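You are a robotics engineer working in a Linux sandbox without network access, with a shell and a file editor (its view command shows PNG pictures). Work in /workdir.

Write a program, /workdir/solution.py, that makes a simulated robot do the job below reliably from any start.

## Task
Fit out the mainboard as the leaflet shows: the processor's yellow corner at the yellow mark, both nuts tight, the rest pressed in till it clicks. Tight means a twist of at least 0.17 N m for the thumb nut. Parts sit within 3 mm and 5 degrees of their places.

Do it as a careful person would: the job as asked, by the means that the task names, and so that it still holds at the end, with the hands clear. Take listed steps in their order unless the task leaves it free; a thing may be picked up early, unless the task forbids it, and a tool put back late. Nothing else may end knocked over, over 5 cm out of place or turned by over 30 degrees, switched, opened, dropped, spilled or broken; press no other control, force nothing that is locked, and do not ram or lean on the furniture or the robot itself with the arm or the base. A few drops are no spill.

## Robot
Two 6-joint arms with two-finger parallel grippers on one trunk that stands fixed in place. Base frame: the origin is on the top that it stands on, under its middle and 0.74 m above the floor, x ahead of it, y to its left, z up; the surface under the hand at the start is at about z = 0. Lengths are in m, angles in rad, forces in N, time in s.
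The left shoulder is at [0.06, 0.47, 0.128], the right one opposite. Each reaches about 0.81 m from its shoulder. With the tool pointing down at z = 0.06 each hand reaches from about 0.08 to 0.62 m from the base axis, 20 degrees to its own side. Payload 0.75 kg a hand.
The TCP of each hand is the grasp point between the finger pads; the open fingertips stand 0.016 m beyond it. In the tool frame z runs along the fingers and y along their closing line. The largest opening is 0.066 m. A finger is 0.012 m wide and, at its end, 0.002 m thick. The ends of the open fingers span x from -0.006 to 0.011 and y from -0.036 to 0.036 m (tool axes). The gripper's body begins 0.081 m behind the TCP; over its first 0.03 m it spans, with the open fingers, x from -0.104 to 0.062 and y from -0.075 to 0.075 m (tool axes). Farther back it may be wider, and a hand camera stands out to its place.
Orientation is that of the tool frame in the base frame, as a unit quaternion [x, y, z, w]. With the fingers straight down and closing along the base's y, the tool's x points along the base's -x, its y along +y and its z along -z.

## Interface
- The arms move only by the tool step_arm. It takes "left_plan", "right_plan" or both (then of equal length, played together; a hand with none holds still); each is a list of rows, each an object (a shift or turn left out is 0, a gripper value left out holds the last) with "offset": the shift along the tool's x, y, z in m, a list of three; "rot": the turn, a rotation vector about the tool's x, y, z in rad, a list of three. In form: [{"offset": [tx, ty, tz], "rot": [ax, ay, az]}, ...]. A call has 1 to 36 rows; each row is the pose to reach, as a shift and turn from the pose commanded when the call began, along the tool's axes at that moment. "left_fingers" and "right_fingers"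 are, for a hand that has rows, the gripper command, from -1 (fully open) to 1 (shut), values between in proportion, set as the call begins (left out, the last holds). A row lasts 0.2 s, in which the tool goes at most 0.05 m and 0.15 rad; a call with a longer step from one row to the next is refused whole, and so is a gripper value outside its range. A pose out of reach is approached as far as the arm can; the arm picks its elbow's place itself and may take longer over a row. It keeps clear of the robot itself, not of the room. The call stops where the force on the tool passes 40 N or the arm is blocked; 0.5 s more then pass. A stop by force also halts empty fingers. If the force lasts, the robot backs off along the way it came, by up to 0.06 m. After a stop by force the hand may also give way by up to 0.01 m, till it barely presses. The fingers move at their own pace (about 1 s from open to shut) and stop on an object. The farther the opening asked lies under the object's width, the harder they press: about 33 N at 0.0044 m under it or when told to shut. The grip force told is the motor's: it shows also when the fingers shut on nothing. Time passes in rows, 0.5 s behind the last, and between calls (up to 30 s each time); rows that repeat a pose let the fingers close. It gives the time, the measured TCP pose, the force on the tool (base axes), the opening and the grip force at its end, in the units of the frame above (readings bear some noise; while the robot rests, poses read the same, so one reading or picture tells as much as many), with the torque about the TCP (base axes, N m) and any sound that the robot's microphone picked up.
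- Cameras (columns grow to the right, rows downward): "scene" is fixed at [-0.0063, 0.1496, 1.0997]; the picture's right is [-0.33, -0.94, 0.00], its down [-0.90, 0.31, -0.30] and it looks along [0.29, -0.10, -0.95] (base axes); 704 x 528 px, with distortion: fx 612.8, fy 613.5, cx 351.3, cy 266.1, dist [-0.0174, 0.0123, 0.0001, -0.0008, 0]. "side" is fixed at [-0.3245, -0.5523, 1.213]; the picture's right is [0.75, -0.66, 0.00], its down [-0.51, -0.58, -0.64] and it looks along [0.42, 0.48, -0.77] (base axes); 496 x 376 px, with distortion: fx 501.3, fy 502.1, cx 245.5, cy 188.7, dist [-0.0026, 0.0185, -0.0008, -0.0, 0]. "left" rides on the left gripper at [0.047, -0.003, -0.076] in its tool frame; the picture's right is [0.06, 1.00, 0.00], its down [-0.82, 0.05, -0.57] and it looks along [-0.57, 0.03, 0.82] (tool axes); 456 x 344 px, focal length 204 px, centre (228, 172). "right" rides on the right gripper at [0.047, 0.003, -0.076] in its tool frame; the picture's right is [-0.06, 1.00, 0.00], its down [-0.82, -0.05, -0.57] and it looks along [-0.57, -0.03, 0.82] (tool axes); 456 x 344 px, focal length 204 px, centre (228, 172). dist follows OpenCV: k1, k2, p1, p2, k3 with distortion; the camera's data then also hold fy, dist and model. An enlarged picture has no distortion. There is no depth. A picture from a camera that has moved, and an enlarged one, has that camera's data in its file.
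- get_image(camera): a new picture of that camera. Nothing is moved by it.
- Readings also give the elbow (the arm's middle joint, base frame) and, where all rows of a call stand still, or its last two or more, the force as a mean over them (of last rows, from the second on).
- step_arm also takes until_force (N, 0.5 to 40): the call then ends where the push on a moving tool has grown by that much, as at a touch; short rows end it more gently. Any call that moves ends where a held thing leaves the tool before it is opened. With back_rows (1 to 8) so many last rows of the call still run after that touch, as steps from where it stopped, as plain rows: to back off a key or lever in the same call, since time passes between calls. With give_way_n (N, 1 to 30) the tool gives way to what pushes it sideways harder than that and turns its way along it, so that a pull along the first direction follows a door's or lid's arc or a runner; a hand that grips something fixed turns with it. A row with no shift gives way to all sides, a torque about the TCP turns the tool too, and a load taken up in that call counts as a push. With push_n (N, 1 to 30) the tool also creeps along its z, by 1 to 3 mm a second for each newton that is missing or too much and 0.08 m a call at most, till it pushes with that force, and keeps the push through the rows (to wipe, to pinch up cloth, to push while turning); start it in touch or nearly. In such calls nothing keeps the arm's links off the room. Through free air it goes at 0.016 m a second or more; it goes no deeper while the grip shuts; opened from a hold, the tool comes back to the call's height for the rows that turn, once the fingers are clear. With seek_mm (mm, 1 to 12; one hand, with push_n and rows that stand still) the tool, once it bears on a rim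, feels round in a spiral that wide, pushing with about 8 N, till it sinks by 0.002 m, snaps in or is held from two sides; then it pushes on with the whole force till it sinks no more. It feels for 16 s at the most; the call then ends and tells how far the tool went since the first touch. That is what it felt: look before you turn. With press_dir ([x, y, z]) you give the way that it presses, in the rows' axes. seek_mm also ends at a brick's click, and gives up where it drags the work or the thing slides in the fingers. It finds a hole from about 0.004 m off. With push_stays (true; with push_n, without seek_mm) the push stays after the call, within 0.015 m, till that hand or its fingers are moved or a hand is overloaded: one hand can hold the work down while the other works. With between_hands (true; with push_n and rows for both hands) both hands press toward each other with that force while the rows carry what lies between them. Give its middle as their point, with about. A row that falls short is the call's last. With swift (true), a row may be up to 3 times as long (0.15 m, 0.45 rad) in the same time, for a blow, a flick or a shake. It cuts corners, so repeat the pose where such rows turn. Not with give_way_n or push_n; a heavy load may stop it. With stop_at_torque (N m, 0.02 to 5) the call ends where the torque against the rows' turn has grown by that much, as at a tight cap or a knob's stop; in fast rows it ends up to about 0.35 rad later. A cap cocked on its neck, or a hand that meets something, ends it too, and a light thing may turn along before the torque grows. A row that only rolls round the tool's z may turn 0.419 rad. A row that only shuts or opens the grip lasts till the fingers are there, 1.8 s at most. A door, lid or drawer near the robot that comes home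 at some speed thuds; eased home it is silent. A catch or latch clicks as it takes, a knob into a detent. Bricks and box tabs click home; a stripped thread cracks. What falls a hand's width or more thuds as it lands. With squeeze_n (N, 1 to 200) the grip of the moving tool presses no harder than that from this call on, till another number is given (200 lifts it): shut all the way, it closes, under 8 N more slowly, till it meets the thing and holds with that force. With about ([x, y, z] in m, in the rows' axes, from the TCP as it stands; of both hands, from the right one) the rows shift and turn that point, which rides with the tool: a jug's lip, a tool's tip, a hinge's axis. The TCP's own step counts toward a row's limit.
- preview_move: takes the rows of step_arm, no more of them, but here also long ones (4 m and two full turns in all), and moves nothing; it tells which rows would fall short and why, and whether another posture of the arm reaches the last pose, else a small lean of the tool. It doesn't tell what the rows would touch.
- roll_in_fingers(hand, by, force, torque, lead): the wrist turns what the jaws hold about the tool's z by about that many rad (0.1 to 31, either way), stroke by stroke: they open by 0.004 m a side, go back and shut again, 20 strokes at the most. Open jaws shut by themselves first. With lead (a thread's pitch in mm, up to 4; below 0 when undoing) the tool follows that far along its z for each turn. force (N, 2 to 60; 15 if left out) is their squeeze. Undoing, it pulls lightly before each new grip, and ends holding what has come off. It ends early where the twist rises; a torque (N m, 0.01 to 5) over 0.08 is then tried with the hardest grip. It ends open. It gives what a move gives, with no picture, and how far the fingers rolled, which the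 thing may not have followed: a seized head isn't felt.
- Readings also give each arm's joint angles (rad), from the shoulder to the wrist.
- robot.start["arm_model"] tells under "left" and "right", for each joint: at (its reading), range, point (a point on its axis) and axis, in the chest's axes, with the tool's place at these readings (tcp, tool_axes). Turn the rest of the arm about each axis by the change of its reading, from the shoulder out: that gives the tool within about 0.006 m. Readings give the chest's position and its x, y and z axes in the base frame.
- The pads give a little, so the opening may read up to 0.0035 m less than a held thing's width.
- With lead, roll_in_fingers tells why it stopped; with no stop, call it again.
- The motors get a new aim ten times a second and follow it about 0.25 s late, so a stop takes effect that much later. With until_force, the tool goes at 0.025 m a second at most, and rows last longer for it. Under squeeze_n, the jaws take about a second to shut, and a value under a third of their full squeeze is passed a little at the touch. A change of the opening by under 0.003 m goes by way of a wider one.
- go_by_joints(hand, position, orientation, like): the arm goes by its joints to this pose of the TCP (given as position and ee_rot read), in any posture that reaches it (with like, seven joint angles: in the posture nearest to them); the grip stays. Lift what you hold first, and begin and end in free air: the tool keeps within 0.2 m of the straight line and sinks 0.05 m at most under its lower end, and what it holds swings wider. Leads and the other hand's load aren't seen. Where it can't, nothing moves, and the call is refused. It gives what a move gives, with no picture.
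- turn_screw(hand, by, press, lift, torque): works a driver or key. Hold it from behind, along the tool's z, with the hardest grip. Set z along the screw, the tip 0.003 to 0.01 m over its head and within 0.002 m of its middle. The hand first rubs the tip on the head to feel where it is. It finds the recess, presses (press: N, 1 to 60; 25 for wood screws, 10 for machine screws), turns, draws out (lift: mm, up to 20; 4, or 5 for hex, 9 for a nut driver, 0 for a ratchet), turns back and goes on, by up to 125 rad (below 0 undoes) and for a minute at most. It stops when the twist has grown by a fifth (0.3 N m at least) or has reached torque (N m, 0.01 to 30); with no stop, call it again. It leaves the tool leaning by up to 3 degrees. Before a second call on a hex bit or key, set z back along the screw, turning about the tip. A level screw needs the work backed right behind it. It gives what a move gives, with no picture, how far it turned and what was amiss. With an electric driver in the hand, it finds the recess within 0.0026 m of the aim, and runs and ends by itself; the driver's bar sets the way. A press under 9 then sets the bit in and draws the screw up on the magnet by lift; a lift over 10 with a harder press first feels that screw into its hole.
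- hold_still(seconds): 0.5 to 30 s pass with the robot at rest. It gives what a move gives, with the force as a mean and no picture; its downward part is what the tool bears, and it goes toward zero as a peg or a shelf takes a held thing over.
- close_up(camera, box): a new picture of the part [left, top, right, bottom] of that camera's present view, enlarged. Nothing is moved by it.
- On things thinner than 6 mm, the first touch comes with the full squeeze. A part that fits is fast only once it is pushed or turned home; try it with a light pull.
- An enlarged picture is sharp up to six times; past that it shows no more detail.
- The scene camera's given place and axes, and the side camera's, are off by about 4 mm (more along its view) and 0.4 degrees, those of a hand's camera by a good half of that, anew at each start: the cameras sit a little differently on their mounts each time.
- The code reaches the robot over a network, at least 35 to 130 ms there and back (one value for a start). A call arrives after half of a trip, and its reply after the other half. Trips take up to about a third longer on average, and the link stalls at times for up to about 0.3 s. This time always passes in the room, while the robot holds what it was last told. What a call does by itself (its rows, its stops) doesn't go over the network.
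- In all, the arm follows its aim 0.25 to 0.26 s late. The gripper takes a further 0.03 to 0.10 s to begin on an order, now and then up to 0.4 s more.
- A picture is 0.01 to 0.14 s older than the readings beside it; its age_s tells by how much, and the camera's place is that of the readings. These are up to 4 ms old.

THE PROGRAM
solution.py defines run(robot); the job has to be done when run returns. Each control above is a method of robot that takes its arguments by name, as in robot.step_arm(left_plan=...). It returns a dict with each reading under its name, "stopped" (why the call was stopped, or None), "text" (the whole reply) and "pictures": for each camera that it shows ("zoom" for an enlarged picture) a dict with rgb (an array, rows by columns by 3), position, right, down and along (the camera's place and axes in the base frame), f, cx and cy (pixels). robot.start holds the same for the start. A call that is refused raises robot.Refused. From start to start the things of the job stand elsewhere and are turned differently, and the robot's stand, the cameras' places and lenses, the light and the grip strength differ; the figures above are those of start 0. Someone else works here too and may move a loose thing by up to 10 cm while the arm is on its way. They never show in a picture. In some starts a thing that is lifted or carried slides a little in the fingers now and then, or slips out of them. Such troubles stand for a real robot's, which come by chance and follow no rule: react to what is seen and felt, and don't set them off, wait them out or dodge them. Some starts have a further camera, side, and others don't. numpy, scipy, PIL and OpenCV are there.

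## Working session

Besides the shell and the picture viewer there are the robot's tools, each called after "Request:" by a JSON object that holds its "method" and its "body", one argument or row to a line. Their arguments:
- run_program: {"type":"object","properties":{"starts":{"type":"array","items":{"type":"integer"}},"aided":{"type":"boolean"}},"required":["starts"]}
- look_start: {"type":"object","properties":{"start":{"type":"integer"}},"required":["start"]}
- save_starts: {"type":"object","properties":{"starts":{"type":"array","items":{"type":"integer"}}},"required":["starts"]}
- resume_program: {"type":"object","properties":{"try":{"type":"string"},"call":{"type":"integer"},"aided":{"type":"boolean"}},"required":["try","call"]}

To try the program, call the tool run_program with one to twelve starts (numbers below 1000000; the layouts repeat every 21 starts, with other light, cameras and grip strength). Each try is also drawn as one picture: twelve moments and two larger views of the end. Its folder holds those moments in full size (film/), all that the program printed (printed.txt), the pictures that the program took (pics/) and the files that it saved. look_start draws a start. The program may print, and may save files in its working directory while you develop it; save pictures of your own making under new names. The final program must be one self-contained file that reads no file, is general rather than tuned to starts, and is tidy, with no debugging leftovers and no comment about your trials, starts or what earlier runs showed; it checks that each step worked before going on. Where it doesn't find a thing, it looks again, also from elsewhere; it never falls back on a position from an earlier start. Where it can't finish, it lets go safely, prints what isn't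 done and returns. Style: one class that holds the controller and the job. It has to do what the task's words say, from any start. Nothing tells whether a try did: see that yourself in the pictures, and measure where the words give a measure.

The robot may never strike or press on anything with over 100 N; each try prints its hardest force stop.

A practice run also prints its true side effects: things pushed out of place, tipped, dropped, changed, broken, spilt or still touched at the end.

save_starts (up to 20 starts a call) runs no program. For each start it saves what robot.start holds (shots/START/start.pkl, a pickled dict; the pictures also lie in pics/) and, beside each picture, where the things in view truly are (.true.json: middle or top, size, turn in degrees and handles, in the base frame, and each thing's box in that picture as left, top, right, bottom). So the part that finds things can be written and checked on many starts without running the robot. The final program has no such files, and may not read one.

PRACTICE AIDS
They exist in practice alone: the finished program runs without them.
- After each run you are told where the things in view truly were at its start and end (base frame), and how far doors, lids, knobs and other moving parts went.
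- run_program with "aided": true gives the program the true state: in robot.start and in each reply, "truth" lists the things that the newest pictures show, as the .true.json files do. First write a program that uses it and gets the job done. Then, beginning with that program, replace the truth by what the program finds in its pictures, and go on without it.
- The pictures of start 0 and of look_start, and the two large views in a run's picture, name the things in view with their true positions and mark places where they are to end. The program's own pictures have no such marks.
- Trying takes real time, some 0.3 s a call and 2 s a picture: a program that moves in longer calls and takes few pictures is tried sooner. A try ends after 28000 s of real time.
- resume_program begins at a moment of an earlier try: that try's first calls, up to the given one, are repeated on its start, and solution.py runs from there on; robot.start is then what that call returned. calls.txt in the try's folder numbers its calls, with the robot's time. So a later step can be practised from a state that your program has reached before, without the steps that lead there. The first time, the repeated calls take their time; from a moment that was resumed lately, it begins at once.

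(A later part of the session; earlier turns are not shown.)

```bash
cd /workdir; wc -l src/*.py
```

```text
   205 src/a_geometry.py
    97 src/b_models.py
   221 src/c_vision.py
   116 src/c_whole.py
   139 src/d_arm.py
   119 src/e_parts.py
   183 src/f_motion.py
   136 src/g_finding.py
   124 src/g_seeing.py
   306 src/h_handling.py
    74 src/i_nuts.py
   115 src/j_job.py
    46 src/x_dev.py
  1881 total
```

```bash
cd /workdir; cat src/g_finding.py src/g_seeing.py
```

```text
    # ------------------------------------------------------------ finding things

    def shoot(self, camera, box):
        """An enlarged picture of a part of a camera's view."""
        picture = self.call("close_up", camera=camera, box=[int(v) for v in box])["pictures"]["zoom"]
        if camera == "scene":
            return View(picture, self.tints[camera], self.left.body() + self.right.body())
        arm = getattr(self, camera)
        view = View(picture, self.tints[camera], [(fingers(arm.opening, 1.5), arm.tool())])
        view.pose = arm.camera()
        return view

    def chart(self, camera, whole):
        """Takes enlarged pictures of all the table that shows in a camera's whole view."""
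        pixels = whole.project(Chart.grid(0.02).reshape(-1, 3))
        pixels, size = pixels[whole.holds(pixels)], whole.size / 2.6
        last = np.maximum(pixels.max(0) - size, 0)
        first = np.minimum(pixels.min(0), last)
        corners = itertools.product(*map(np.linspace, first, last, 2 + ((last - first) / (0.82 * size)).astype(int)))
        boxes = [(*corner, *(corner + size)) for corner in corners
                 if np.all(abs(pixels - corner - size / 2) < 0.41 * size, 1).any()]
        return Chart([self.shoot(camera, box) for box in [(0, 0, *whole.size)] + boxes])

    def charts(self):
        """Yields charts of the table: by the scene camera with the left arm in two places, then by the left hand."""
        for swung in (0.75, 1.9):
            self.park(self.right), self.park(self.left, swung)
            self.overview = self.chart("scene", View(self.robot.start["pictures"]["scene"]))
            self.leaflets += [Thing(LEAFLET, T) for T in self.overview.leaflets()
                              if all(abs(T[1, 3] - known.pose[1, 3]) > 0.3 for known in self.leaflets)]
            self.place_board(self.spot(self.overview, self.board))
            if self.board.pose is not None:
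                self.holder.pose = self.spot(self.overview, self.holder)
                yield self.overview
        if self.board.pose is None:
            raise Trouble("the board is nowhere to be seen")
        self.employ(self.left)
        for place in ((0.22, 0.3, 0), (0.42, 0.44, 0), (0.44, 0.14, 0), (0.2, -0.02, 0), (0.4, -0.08, 0)):
            self.face(self.left, np.array(place), 0.3)
            chart = self.chart("left", self.left.view())
            if self.holder.pose is None:
                self.holder.pose = self.spot(chart, self.holder)
            yield chart

    def survey(self, wanted, upset=False):
        """Looks for these parts till all are surely found; they may have been upset."""
        for number, chart in enumerate(self.charts()):
            for fallen in (False, False, True)[:2 + upset]:
                self.identify(chart, [part for part in wanted if part.merit < SURE], fallen)
            if all(part.merit >= SURE for part in wanted) and (self.leaflets or number):
                break
        self.clutter = self.overview.clutter(self.scenery())

    def spot(self, chart, thing):
        """The pose of the board or the holder; it stays what it was unless the chart clearly shows another."""
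        others = self.scenery(self.board, self.holder, *self.parts)
        (likeness, guess), = chart.candidates(thing.shape, yawed(np.eye(4), 1), 1, chart.hidden_by(others))
        fit = max((Fit(chart.views[:1], thing.shape, guess @ T, spread(4, 6, 0.1, 0.05), others, 800)
                   for T in yawed(np.eye(4), 1)[::6]), key=lambda fit: fit.score)
        self.log('spot', len(thing.shape.solids), '%.2f %.2f' % (likeness, fit.score), fit.pose[:2, 3] * 1e3, yaw_of(fit.pose) / DEG)
        if likeness < 0.33 or fit.score < 0.25:
            return thing.pose
        if thing.pose is not None and norm(apply(fit.pose, thing.shape.corners) - apply(thing.pose, thing.shape.corners)).max() < 6 * MM:
            return thing.pose
        return flat_pose(*fit.pose[:2, 3], 0, yaw_of(fit.pose))

    def matches(self, chart, part, fallen):
        """The places in a chart that look like the part, as it is laid out or else fallen, each as (merit, pose)."""
        unsure = [other for other in self.parts if other.merit < SURE]
        on_board = chart.hidden_by([(BOARD, self.board.pose)])
        barred = chart.hidden_by(self.scenery(self.board, self.holder, self.rest, *unsure) + part.decoys)
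        rests = [T for rest in (part.faces if fallen else part.rests)
                 for T in yawed(rest, len(part.seats) if rest[2, 2] > 0.9 else 1)]
        guesses = chart.candidates(part.shape, rests, 5, barred | on_board)
        if fallen:
            guesses += chart.candidates(part.shape, shifted(np.array(rests), UP * 0.024), 3, barred | ~on_board)
        guesses = [(likeness, self.perched(part, T), spread(4, 6, 4, 8) if fallen or T[2, 2] < 0.9 else spread(4, 6, 0.4, 0.1))
                   for likeness, T in guesses]
        if self.holder.pose is not None and not fallen:
            guesses += [(0.8, self.holder.pose @ slot, spread(1.5, 1, 0.4, 0.5)) for slot in part.slots]
        others, found = self.scenery(self.rest, *unsure), []
        for likeness, T, doubt in guesses:
            view = chart.view_of(part.shape, T)
            fit = locate(view, part.shape, T, doubt, others, 600)
            found.append((likeness * fit.score * hue_match(view, part.shape, fit.pose, others), fit.pose))
        return found

    def perched(self, part, T):
        """A part's pose on the table, raised onto the holder where that is under its middle."""
        if self.holder.pose is None:
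            return T
        over = np.all(abs(apply(inv(self.holder.pose) @ T, part.shape.middle)[:2]) < HOLDER.high[:2])
        return shifted(T, UP * HOLDER.high[2] * over)

    def identify(self, chart, parts, fallen):
        """Gives these parts the best places in a chart that no other part has a better claim to."""
        kinds = {part.shape: part for part in parts}
        found = {shape: self.matches(chart, part, fallen) for shape, part in kinds.items()}
        claims = [(merit, T, part) for part in parts for merit, T in found[part.shape]]
        for merit, T, part in sorted(claims, key=lambda claim: -claim[0]):
            rivals = [other for other in self.parts if other is not part and other.pose is not None
                      and other.shape.distance(apply(inv(other.pose) @ T, part.shape.middle[None]), MM) < MM]
            if merit > max([0.04, part.merit] + [other.merit for other in rivals]):
                for other in rivals:
                    other.pose, other.merit = None, 0
                part.pose, part.merit = T, merit
        self.log('identify', fallen, *['%s %.2f %s' % (p.name, p.merit, p.pose is not None and (np.round(apply(p.pose, p.shape.middle) * 1e3), np.round(p.pose[2, :3], 1))) for p in parts]) if parts else None

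    def inspect(self, part):
        """Looks at a loose part from close by, and finds just how it lies. Returns whether it is there."""
        middle, others = apply(part.pose, part.shape.middle), self.scenery(part, self.rest)
        still = spread(5, 5, 0.4, 0.1) if part.pose[2, 2] > 0.999 else spread(5, 5, 3, 4)
        for _ in range(2):
            self.face(self.left, middle, 0.17)
            view = self.look(self.left, apply(part.pose, part.around(0.04)))
            fits = [(locate(view, part.shape, part.pose @ twin, doubt, others, 2000), handicap)
                    for twin in part.look_alikes() for doubt, handicap in ((still, 0), (spread(6, 6, 7, 10), 0.07))]
            merits = [(fit.score - handicap) * hue_match(view, part.shape, fit.pose, others) for fit, handicap in fits]
            fit = fits[np.argmax(merits)][0]
            self.note('inspect ' + part.name, self.left, [view], fit, others)
            self.log('  merits', np.array(merits), mmdeg(gap(fit.pose, part.pose)))
            if max(merits) > 0.22:
                part.pose, part.merit = fit.pose, 1
                return True
        return False

    def find(self, part):
        """Makes sure where a loose part is; if it is not where it was, the whole table is searched."""
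        if part.pose is None or not self.inspect(part):
            part.pose, part.merit = None, 0
            self.survey([part], upset=True)
            if part.pose is None or not self.inspect(part):
                part.decoys = [] if part.pose is None else part.decoys + [(part.shape, part.pose)]
                part.pose, part.merit = None, 0
                raise Trouble("it is nowhere to be seen")

    # ------------------------------------------------------------ seeing with a hand's camera

    def look(self, arm, points=None):
        """A picture from the hand, enlarged around the points if there are any."""
        whole = arm.view()
        pixels = np.array([(0, 0), whole.size]) if points is None else np.clip(whole.project(points), 0, whole.size)
        half = whole.size / 2 * np.clip(np.max(np.ptp(pixels, axis=0) / whole.size), 0.2, 1)
        middle = np.clip((pixels.min(0) + pixels.max(0)) / 2, half, whole.size - half)
        return self.shoot(arm.hand, (*(middle - half), *(middle + half)))

    def vantages(self, arm, centre, near, far, lean):
        """Postures in which the hand's camera looks at a point from so far away, leaning by up to so much."""
        around, spin, leans, distances = self.random.rand(4, 4000, 1)
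        back = turn(UP * around * 2 * np.pi) @ turn(X * leans * lean)
        tools = pose(centre + back[..., 2] * (near + (far - near) * distances),
                     back @ turn(UP * spin * 2 * np.pi) @ turn(X * (np.pi + 0.15))) @ inv(arm.mount)
        postures, margin = arm.solve(tools), 0.03 if arm.calibrated else 0.06
        postures = [angles for angles in postures[(arm.room(postures) > 0.15) & (abs(postures[:, 3]) < 1.3)][:200]
                    if self.clearance(apply(arm.tool(angles), hand_skin(WIDEST, 15)), margin) >= margin
                    and not arm.fouls_base(angles, WIDEST)]
        if not postures:
            raise Trouble("the hand's camera cannot be brought there")
        return np.array(postures)

    def face(self, arm, centre, distance, lean=0.2):
        """Brings the hand's camera to look at a point from about so far and so steeply, and from a new side."""
        postures = self.vantages(arm, centre, distance - 0.02, distance + 0.12, 0.9)
        sights = arm.camera(postures)[:, :3, 3] - centre
        cost = (abs(np.arccos(sights[:, 2] / norm(sights)) - lean) + 6 * abs(norm(sights) - distance)
                + 0.2 * abs(postures - arm.angles).max(1) + (norm(sights + centre - arm.camera()[:3, 3]) < 0.05)
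                + 2 * (cast(self.scenery(), centre + UP * 0.03, sights - UP * 0.03)[0] < 1))
        self.travel(arm, arm.tool(postures[cost.argmin()]), WIDEST)

    def sight_board(self, arm, views):
        """Learns the arm's errors from the board. Returns the board's pose as the arm sees it from here."""
        camera, board = arm.camera(), self.board.pose
        there = lever(board[:3, 3] - camera[:3, 3])
        doubt = np.linalg.cholesky(there @ arm.camera_doubt(arm.angles) @ there.T) * 1.5
        others = self.scenery(self.board)
        fit = Fit(views, BOARD, board, doubt, others, 0)
        if fit.score < 0.62 or not arm.calibrated:
            wide = Fit(views[:1], BOARD, board, spread(10, 5, 0.5, 0.2) if arm.calibrated else doubt, others, 3000)
            wide = Fit(views, BOARD, wide.pose, spread(3, 1.5), others, 0)
            fit = wide if wide.score > fit.score + 0.1 or not arm.calibrated else fit
        self.note("board", arm, views, fit, others)
        if fit.score < (0.23 if arm.calibrated else 0.33):
            return None
        if arm.calibrated and norm(gap(fit.pose, board)[[0, 1, 5]] / (1, 1, 10)) > 2 * MM:
            self.log('BOARD MOVED', mmdeg(gap(fit.pose, board)))
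            self.place_board(flat_pose(*fit.pose[:2, 3], 0, yaw_of(fit.pose)))
        back = np.linalg.inv(there)
        seen = self.board.pose @ inv(fit.pose) @ camera
        arm.learn(arm.angles, seen, back @ fit.covariance @ back.T)
        for view in views:
            view.pose = arm.camera()
        return arm.camera() @ inv(seen) @ self.board.pose

    def place_board(self, T):
        self.board.pose = T
        for part in self.parts:
            if part.seat is not None:
                part.pose = T @ part.seat

    def calibrate(self, arm):
        """Looks at the board from postures that tell most about the arm's errors, till they are well known."""
        far = np.clip(norm(self.board.pose[:3, 3] - arm.shoulder) / 0.25 - 2, 0, 1)
        postures = self.vantages(arm, self.board.pose[:3, 3], 0.22, 0.3 + 0.1 * far, 0.7 + 0.3 * far)
        for _ in range(min(12, len(postures))):
            gain = np.linalg.slogdet(arm.camera_doubt(postures))[1]
            best = np.argmax(gain - 1.2 * abs(postures - arm.angles).max(1))
            self.travel(arm, arm.tool(postures[best]), WIDEST)
            self.sight_board(arm, [self.look(arm), self.look(arm, apply(self.board.pose, BOARD.corners * 0.6))])
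            postures = np.delete(postures, best, 0)
            if len(arm.sightings) >= 6:
                arm.calibrated = True
                self.log('errors', arm.hand, arm.errors * 1e3)
                return
        raise Trouble("the hand's camera does not find the board")

    def sight_part(self, arm, part, doubt):
        """Finds a lying part anew from close by."""
        views = [self.look(arm, apply(part.pose, part.around()))]
        others = self.scenery(part)
        fit = locate(views[0], part.shape, part.pose, doubt, others, 1500)
        self.note(part.name, arm, views, fit, others)
        if fit.score < 0.25:
            part.pose, part.merit = None, 0
            raise Trouble("it is not where it was seen")
        part.pose = fit.pose

    def sight_load(self, arm, view):
        """Finds how the part sits between the fingers; it is taken to have slid only where that shows clearly."""
        tool, others = arm.tool(), self.scenery(arm.load)
        axes = lever(tool[:3, :3] @ (arm.grasp[:3, 3] - TIP)) @ np.kron(np.eye(2), tool[:3, :3])
        firm, loose, wild = (
            locate(view, arm.load.shape, tool @ arm.grasp, axes * doubt * np.repeat((MM, DEG), 3), others, 800)
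            for doubt in ((0.5, 1.2, 1.2, 0.5, 0.15, 0.6), (3, 1.2, 4, 1, 4, 1), (6, 3, 6, 5, 10, 4)))
        fit = loose if loose.score > firm.score + 0.05 or arm.jolted else firm
        fit = wild if wild.score > fit.score + 0.12 else fit
        self.note("held " + arm.load.name, arm, [view], fit, others)
        self.log('  firm %.2f loose %.2f wild %.2f' % (firm.score, loose.score, wild.score), mmdeg(gap(inv(tool) @ fit.pose, arm.grasp)))
        if fit.score < 0.25:
            raise Trouble("it is not seen between the fingers")
        arm.grasp, arm.jolted = inv(tool) @ fit.pose, False

    def sight_seated(self, arm, part, board=None):
        """How far a part on the board is from its seat, in the seat's axes, and that seat's pose as the arm sees it."""
        view = self.look(arm, apply(self.board.pose @ part.seat, part.around()))
        if board is None:
            board = self.need_board(arm, [self.look(arm), view])
        others = [(shape, board @ inv(self.board.pose) @ T) for shape, T in self.scenery(part)]
        fit = Fit([view], part.shape, board @ part.seat, spread(1.5, 1.5, 3, 2), others, 1500)
        self.note('seated ' + part.name, arm, [view], fit, others)
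        miss = gap(inv(board @ part.seat) @ fit.pose, np.eye(4))
        self.log('SEATED', part.name, '%.2f' % fit.score, mmdeg(miss))
        return (miss if fit.score > 0.25 else np.ones(6)), board @ part.seat

    def need_board(self, arm, views):
        board = self.sight_board(arm, views)
        if board is None:
            self.overview = None
            raise Trouble("the board is not where it was seen")
        return board
```

```bash
cd /workdir; cat src/h_handling.py
```

```text
    # ------------------------------------------------------------ taking hold

    def strain(self, arm, T):
        """How awkward it is to bring the tool down to T; infinite where the arm cannot."""
        angles = arm.solve(T)
        room = np.minimum(arm.room(angles), arm.room(arm.solve(shifted(T, UP * 0.05))))
        return np.where(room > 0.04, abs(angles[..., 3]) + abs(angles[..., 5]) / 4 + 0.1 / (abs(room) + 0.05), np.inf)

    def elbow_room(self, part, T, width):
        """The opening that keeps the fingers best clear of the part and all else at T, and by how much."""
        openings = np.minimum(width + np.array([16, 12, 8, 5]) * MM, WIDEST)
        skins = [apply(T, hand_skin(opening, 5)) for opening in openings]
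        gaps = np.array([(openings - width) / 2, [self.distance(skin, 8 * MM, part) for skin in skins],
                         [3 * skin[:, 2].min() + 4 * MM for skin in skins]])
        best = np.exp(-gaps / (1.5 * MM)).sum(0).argmin()
        return openings[best], gaps[:2, best].min()

    def choose_grasp(self, arm, part, grasps, goals):
        """The best (grasp, goal) for taking the part from where it is to one of the goals, or None.

        After a setback, chance has a say in the choice.
        """
        strains = self.strain(arm, part.pose @ np.array([grasp.tool for grasp in grasps]))
        grasps = [grasp._replace(cost=grasp.cost + strain + self.random.rand() * min(self.setbacks, 3))
                  for grasp, strain in zip(grasps, strains) if strain < np.inf]
        grasps = [grasp._replace(cost=grasp.cost + self.crowding(arm, part, part.pose, grasp))
                  for grasp in sorted(grasps, key=lambda grasp: grasp.cost)[:120]
                  if arm.room(arm.solve(part.stand_off(grasp, 0.035))) > 0.02]
        if not (grasps and len(goals)):
            return None
        tools = np.array([grasp.tool for grasp in grasps])
        costs = np.array([[grasp.cost for grasp in grasps] + self.strain(arm, goal @ tools) for goal in goals])
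        best, choice = np.inf, None
        for g, k in zip(*np.unravel_index(np.argsort(costs, None)[:200], costs.shape)):
            if costs[g, k] >= best:
                break
            cost = costs[g, k] + self.crowding(arm, part, goals[g], grasps[k])
            if cost < best:
                best, choice = cost, (grasps[k], goals[g])
        return choice

    def crowding(self, arm, part, T, grasp):
        """A cost for the want of room round the hand when it holds the part at T."""
        opening, clear = self.elbow_room(part, T @ grasp.tool, grasp.width)
        clear = self.distance(apply(T @ grasp.tool, hand_skin(grasp.width, 5)), clear, part)
        lowest = apply(T @ grasp.tool, hand_skin(opening, 5))[:, 2].min()
        if min(clear, lowest) < -(2.5 + 0.7 * self.setbacks) * MM or arm.fouls_base(arm.solve(T @ grasp.tool), opening):
            return np.inf
        return max(0, 4.5 - clear / MM) ** 2 / 4 + max(0, 3 - lowest / MM) ** 2 / 6

    def take(self, arm, part, grasp, rise=0.4, lean=0.1):
        """Shuts the fingers on the part, guided by sight; its height (mm) and tilt (degrees) are in so much doubt."""
        opening = self.elbow_room(part, part.pose @ grasp.tool, grasp.width)[0]
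        self.log('TAKE', arm.hand, part.name, 'tip', apply(grasp.tool, TIP) * 1e3, 'z', grasp.tool[:3, 2], 'cost %.1f open %.0f clear %.1f low %.1f' % (grasp.cost, opening / MM, self.elbow_room(part, part.pose @ grasp.tool, grasp.width)[1] / MM, apply(part.pose @ grasp.tool, hand_skin(opening, 5))[:, 2].min() / MM))
        self.travel(arm, part.stand_off(grasp, 0.035), WIDEST)
        self.sight_part(arm, part, spread(6, 6, rise, lean))
        self.line(arm, part.stand_off(grasp, 6 * MM), opening=opening)
        self.sight_part(arm, part, spread(2, 2, rise, lean))
        self.settle(arm, part.stand_off(grasp, 6 * MM), max((opening - grasp.width) / 5, MM))
        goal = part.pose @ grasp.tool
        if self.line(arm, goal, 0.4) or norm(gap(goal, arm.tool())[:3]) > 7 * MM and norm(arm.force) > 10:
            raise Trouble("something is in the fingers' way")
        self.settle(arm, goal, 1.0 * MM, 2)
        self.log('at grasp', mmdeg(gap(part.pose @ grasp.tool, arm.tool())), arm.force)
        self.grip(arm, 0)
        self.log('gripped', arm.opening, arm.squeeze, 'width', grasp.width)
        if not 0.85 * grasp.width - 3.5 * MM < arm.opening < grasp.width + 9 * MM:
            raise Trouble("the fingers did not get hold of it")
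        arm.load, arm.grasp = part, inv(arm.tool()) @ part.pose

    def pick(self, arm, part, grasp):
        self.take(arm, part, grasp, *((3, 3) if abs(part.pose[2, 2]) < 0.9 else ()))
        self.line(arm, shifted(arm.tool(), UP * 0.05), 0.5)
        self.check_hold(arm)
        if part.shape is PROCESSOR and 8 * MM < part.pose[2, 3] < 18 * MM:
            self.rest.pose = part.pose

    def check_hold(self, arm):
        if arm.opening < 2 * MM:
            raise Trouble("it has slipped out of the fingers")

    def let_go(self, arm, way=UP * 0.045):
        part = arm.load
        part.pose = arm.tool() @ arm.grasp
        self.ease(arm)
        self.grip(arm, self.elbow_room(part, arm.tool(), arm.opening + 1 * MM)[0])
        arm.load = None
        self.line(arm, shifted(arm.tool(), way), 0.6)

    def fetch(self, part):
        """Gets the part into the left hand, fit for putting it in. Returns the seat that suits the grasp."""
        goals = [self.board.pose @ seat for seat in part.seats]
        for _ in range(3):
            choice = self.choose_grasp(self.left, part, part.grasps, goals)
            if choice:
                self.pick(self.left, part, choice[0])
                return inv(self.board.pose) @ choice[1]
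            if self.hand_over(part, goals):
                return part.seats[0]
            self.lay_anew(part)
            self.find(part)
        raise Trouble("there is no way to take it")

    def hand_over(self, part, goals):
        """Takes a lying part by one end with the right hand and gives it to the left. Returns whether that can be done."""
        left, right = self.left, self.right
        ends = [grasp._replace(cost=grasp.cost + 1.2 * (abs(grasp.tool[0, 2]) < 0.05)) for grasp in part.spare
                if abs(apply(grasp.tool, TIP)[0]) > 0.03 and grasp.tool[0, 2] * grasp.tool[0, 3] < 0.003]
        meeting = pose((0.27, 0, 0.12), turn(-X * np.pi / 4) @ turn(UP * np.pi * (part.pose[2, 1] > 0)))
        choice = ends and self.choose_grasp(right, part, ends, [meeting])
        if not choice:
            return False
        self.employ(right)
        self.pick(right, part, choice[0])
        self.travel(right, meeting @ inv(right.grasp))
        for last in (False, False, True):
            try:
                self.take_over(part, goals)
                break
            except Trouble as trouble:
                self.log('take over failed', trouble)
                if last:
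                    raise
                self.withdraw(left)
        self.grip(right, WIDEST)
        self.line(right, right.tool() @ pose((0, 0, -0.06)), 0.6)
        self.park(right)
        self.check_hold(left)
        return True

    def take_over(self, part, goals):
        """Shuts the left hand on the part that the right hand holds out."""
        left, right = self.left, self.right
        self.check_hold(right)
        self.sight_load(right, self.look(right, apply(right.tool() @ right.grasp, part.around())))
        giver = Thing(Shape(fingers(right.opening, 1).solids + HAND_BODY.solids), right.tool())
        part.pose, right.load = right.tool() @ right.grasp, None
        self.fixtures.append(giver)
        try:
            choice = self.choose_grasp(left, part, part.grasps, goals)
            if not choice:
                raise Trouble("the left hand cannot take it over")
            self.take(left, part, choice[0], 5, 1.5)
        finally:
            self.fixtures.remove(giver)
            right.load = None if left.load else part

    def withdraw(self, arm):
        """Opens the empty fingers a little and draws them back."""
        self.grip(arm, min(max(arm.opening, 10 * MM) + 8 * MM, WIDEST), squeeze_n=200)
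        self.line(arm, arm.tool() @ pose(-UP * 0.06), 0.5)

    def free_places(self, part, faces, shared):
        """Poses in which the part would rest on one of these faces, with room round it; if asked, for both hands."""
        spots = np.array(list(itertools.product(np.arange(0.11, 0.45, 0.02), np.arange(-0.1, 0.5, 0.02), [0])))
        for arm in self.arms[:1 + shared]:
            spots = spots[abs(norm(spots - arm.shoulder * (1, 1, 0)) - 0.38) < 0.185]
        rooms = [self.distance(spot[None] + UP * 5 * MM, 0.08, part) - 0.05 * norm(spot - (0.25, 0.2, 0)) for spot in spots]
        places = [shifted(T, spot) for spot in spots[np.argsort(rooms)[-12:]] for face in faces for T in yawed(face, 1)[::3]]
        return [T for T in places if self.distance(apply(T, part.skin) * (1, 1, 0.3), 0.012, part) >= 0.012]

    def lay(self, arm, goal):
        """Sets the load down on the table."""
        self.travel(arm, shifted(goal, UP * 0.03) @ inv(arm.grasp))
        self.line(arm, goal @ inv(arm.grasp), 0.3, wrench=np.zeros(6))
        self.let_go(arm)
        self.employ(self.left)

    def lay_anew(self, part):
        """Moves a part to where it is better to take: a flat one to between the arms, any other towards upright."""
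        for faces in (part.faces[1:3],) if part.slots else (part.faces[:1], part.faces[1:5]):
            for arm in self.arms:
                goals = self.free_places(part, faces, part.shape is not STICK and bool(part.slots) or arm is self.right)
                choice = self.choose_grasp(arm, part, part.spare, goals)
                if choice:
                    self.employ(arm)
                    self.pick(arm, part, choice[0])
                    return self.lay(arm, choice[1])
        raise Trouble("neither hand can take it")

    def put_aside(self, arm):
        """Sets the load down at a free place, on the face that leaves the hand most nearly upright."""
        part = arm.load
        part.pose = arm.tool() @ arm.grasp
        for face in sorted(part.faces, key=lambda face: (face @ inv(arm.grasp))[2, 2])[:2]:
            goals = self.free_places(part, [face], False)
            goals = [T for T in goals if self.strain(arm, T @ inv(arm.grasp)) < np.inf]
            costs = [self.strain(arm, T @ inv(arm.grasp))
                     + self.crowding(arm, part, T, Grasp(inv(arm.grasp), arm.opening, 0)) for T in goals]
            if min(costs, default=np.inf) < np.inf:
                return self.lay(arm, goals[np.argmin(costs)])
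        below = self.clearance(np.vstack([apply(part.pose, part.skin), apply(arm.tool(), hand_skin(WIDEST, 15))]), 0.3)
        self.line(arm, shifted(arm.tool(), -UP * below), 0.3)
        self.let_go(arm)

    # ------------------------------------------------------------ putting in

    def line_up(self, arm, seat):
        """Brings the load just over its seat, by sight. Returns the seat's pose as the arm sees it."""
        part = arm.load
        self.travel(arm, shifted(self.board.pose @ seat, UP * (part.rim + 0.03)) @ inv(arm.grasp))
        for _ in range(2):
            self.check_hold(arm)
            near = apply(arm.tool() @ arm.grasp, part.around())
            views = [self.look(arm), self.look(arm, np.vstack([near, apply(self.board.pose @ seat, part.around())]))]
            self.sight_load(arm, views[1])
            place = self.need_board(arm, views) @ seat
            goal = shifted(place, UP * (part.rim + 5 * MM)) @ inv(arm.grasp)
            self.line(arm, goal, 0.5)
            self.settle(arm, goal)
        return place

    def offset(self, arm, seat):
        """Where the load is, in the axes of its seat."""
        return (inv(seat) @ arm.tool() @ arm.grasp)[:3, 3]

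    def touch_down(self, arm, seat):
        """Sets the load lightly on its seat, again and again till it lands true. Returns whether it did."""
        part, lead, clicks = arm.load, np.zeros(3), self.clicks
        for _ in range(6):
            over, under = (shifted(seat, lead + UP * (part.rim + z * MM)) @ inv(arm.grasp) for z in (4, -2.5))
            if lead.any():
                self.line(arm, shifted(arm.tool(), UP * max(over[2, 3] - arm.tool()[2, 3], 3 * MM)), 0.4)
            if norm(gap(over, arm.tool())[:2]) > 0.7 * MM:
                self.line(arm, over, 0.4)
            self.line(arm, under, 0.12, wrench=np.zeros(6))
            miss = self.offset(arm, seat)
            self.log('touch', where(self, arm, seat), arm.force)
            if self.clicks > clicks or abs(miss[:2]).max() < (0.9 if miss[2] > part.rim - 1.8 * MM else 1.6) * MM:
                return True
            if miss[2] > part.rim + 3 * MM:
                break
            lead[:2] = np.clip(lead[:2] - 0.4 * (seat[:3, :3] @ miss)[:2], -2.5 * MM, 2.5 * MM)
        return False

    def lower(self, arm, seat):
        """Lets the load down from where it has touched, as far as it goes under a light push. Returns its height."""
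        height = self.offset(arm, seat)[2]
        for _ in range(8):
            here = arm.tool() @ arm.grasp
            goal = pose(here[:3, 3] - UP * np.clip(height + 2 * MM, 2 * MM, 7 * MM), seat[:3, :3]) @ inv(arm.grasp)
            self.line(arm, goal, 0.12, wrench=np.zeros(6))
            if self.offset(arm, seat)[2] > height - 1.5 * MM:
                self.push(arm, goal, 3, np.eye(3)[:2] * 1.5)
            before, height = height, self.offset(arm, seat)[2]
            if height > before - 1.5 * MM:
                break
        self.log('  lower', where(self, arm, seat), arm.force)
        self.ease(arm)
        return height

    def press_in(self, arm, seat):
        """Presses the load in from where it has touched down, till it clicks. Returns whether it has entered."""
        part, clicks = arm.load, self.clicks
        size = (part.shape.high - part.shape.low)[:2]
        sway = seat[:3, :2].T * np.maximum(size / size.max(), 0.4)[:, None] * np.clip(size.max() / 0.025, 1.5, 4)
        arm.jolted, first = True, self.offset(arm, seat)[2]
        for force in np.arange(5, min(part.force, max(0.85 * arm.squeeze, 18)), 6):
            here = arm.tool() @ arm.grasp
            stopped = self.push(arm, pose(here[:3, 3] - UP * MM, seat[:3, :3]) @ inv(arm.grasp), force,
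                                sway * min(1, force / 10))
            miss = self.offset(arm, seat)
            self.log('  bear', force, where(self, arm, seat), arm.force)
            if self.clicks > clicks or stopped or miss[2] < -2 * MM or abs(miss[:2]).max() > 3 * MM:
                break
        self.ease(arm)
        sunk = miss[2] < max(0.6 * part.rim, 2.5 * MM, min(first, part.rim + MM) - 1.5 * MM)
        return self.clicks > clicks or (sunk and abs(miss[:2]).max() < 2.5 * MM)

    def press_home(self, arm, part, height):
        """Presses on the top of a part that stands this high with both fingertips, which also levels it."""
        thumbs = min(part.thumbs, key=lambda way: way.cost + self.strain(arm, part.pose @ way.tool))
        self.travel(arm, shifted(part.pose @ thumbs.tool, UP * 0.03), thumbs.width)
        goal, clicks = self.need_board(arm, [self.look(arm)]) @ part.seat @ thumbs.tool, self.clicks
        self.line(arm, shifted(goal, UP * (height + 5 * MM)), 0.5)
        self.settle(arm, shifted(goal, UP * (height + 5 * MM)))
        self.line(arm, shifted(goal, UP * (height - MM)), 0.12, wrench=np.zeros(6))
        start = arm.tool()
        for force in part.force * np.array([0.25, 0.5, 0.75, 1, 1]):
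            stopped = self.push(arm, pose(np.r_[start[:2, 3], arm.tool()[2, 3] - MM], goal[:3, :3]), force, np.zeros((2, 3)))
            self.log('  thumbs', force, mmdeg(gap(arm.tool(), goal)), arm.force)
            if self.clicks > clicks or stopped or norm(gap(arm.tool(), start)[:2]) > 4 * MM:
                break
        self.ease(arm)
        self.line(arm, shifted(arm.tool(), UP * 0.045), 0.6)
        part.fast = part.fast or self.clicks > clicks

    def put_in(self, arm, seat):
        """Brings the load into its seat and lets go. A try that misses is made again, a little to one side."""
        part, clicks = arm.load, self.clicks
        longest = np.argmax((part.shape.high - part.shape.low)[:2])
        for wander in (0, 0, 0.8, -0.8, 0, 1.5, -1.5):
            place = self.line_up(arm, seat)
            if self.touch_down(arm, place @ pose(np.eye(3)[longest] * wander * MM)):
                if part.force:
                    entered = self.clicks > clicks or self.press_in(arm, place)
                else:
                    entered = part.rim < 5 * MM or self.lower(arm, place) < 0.55 * part.rim
                if entered:
                    self.let_go(arm)
                    part.seat, part.pose, part.fast = seat, self.board.pose @ seat, self.clicks > clicks
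                    return
            self.log('RETRY')
            self.line(arm, shifted(arm.tool(), UP * (part.rim + 0.015 - self.offset(arm, place)[2])), 0.3)
        raise Trouble("it does not go in")
```

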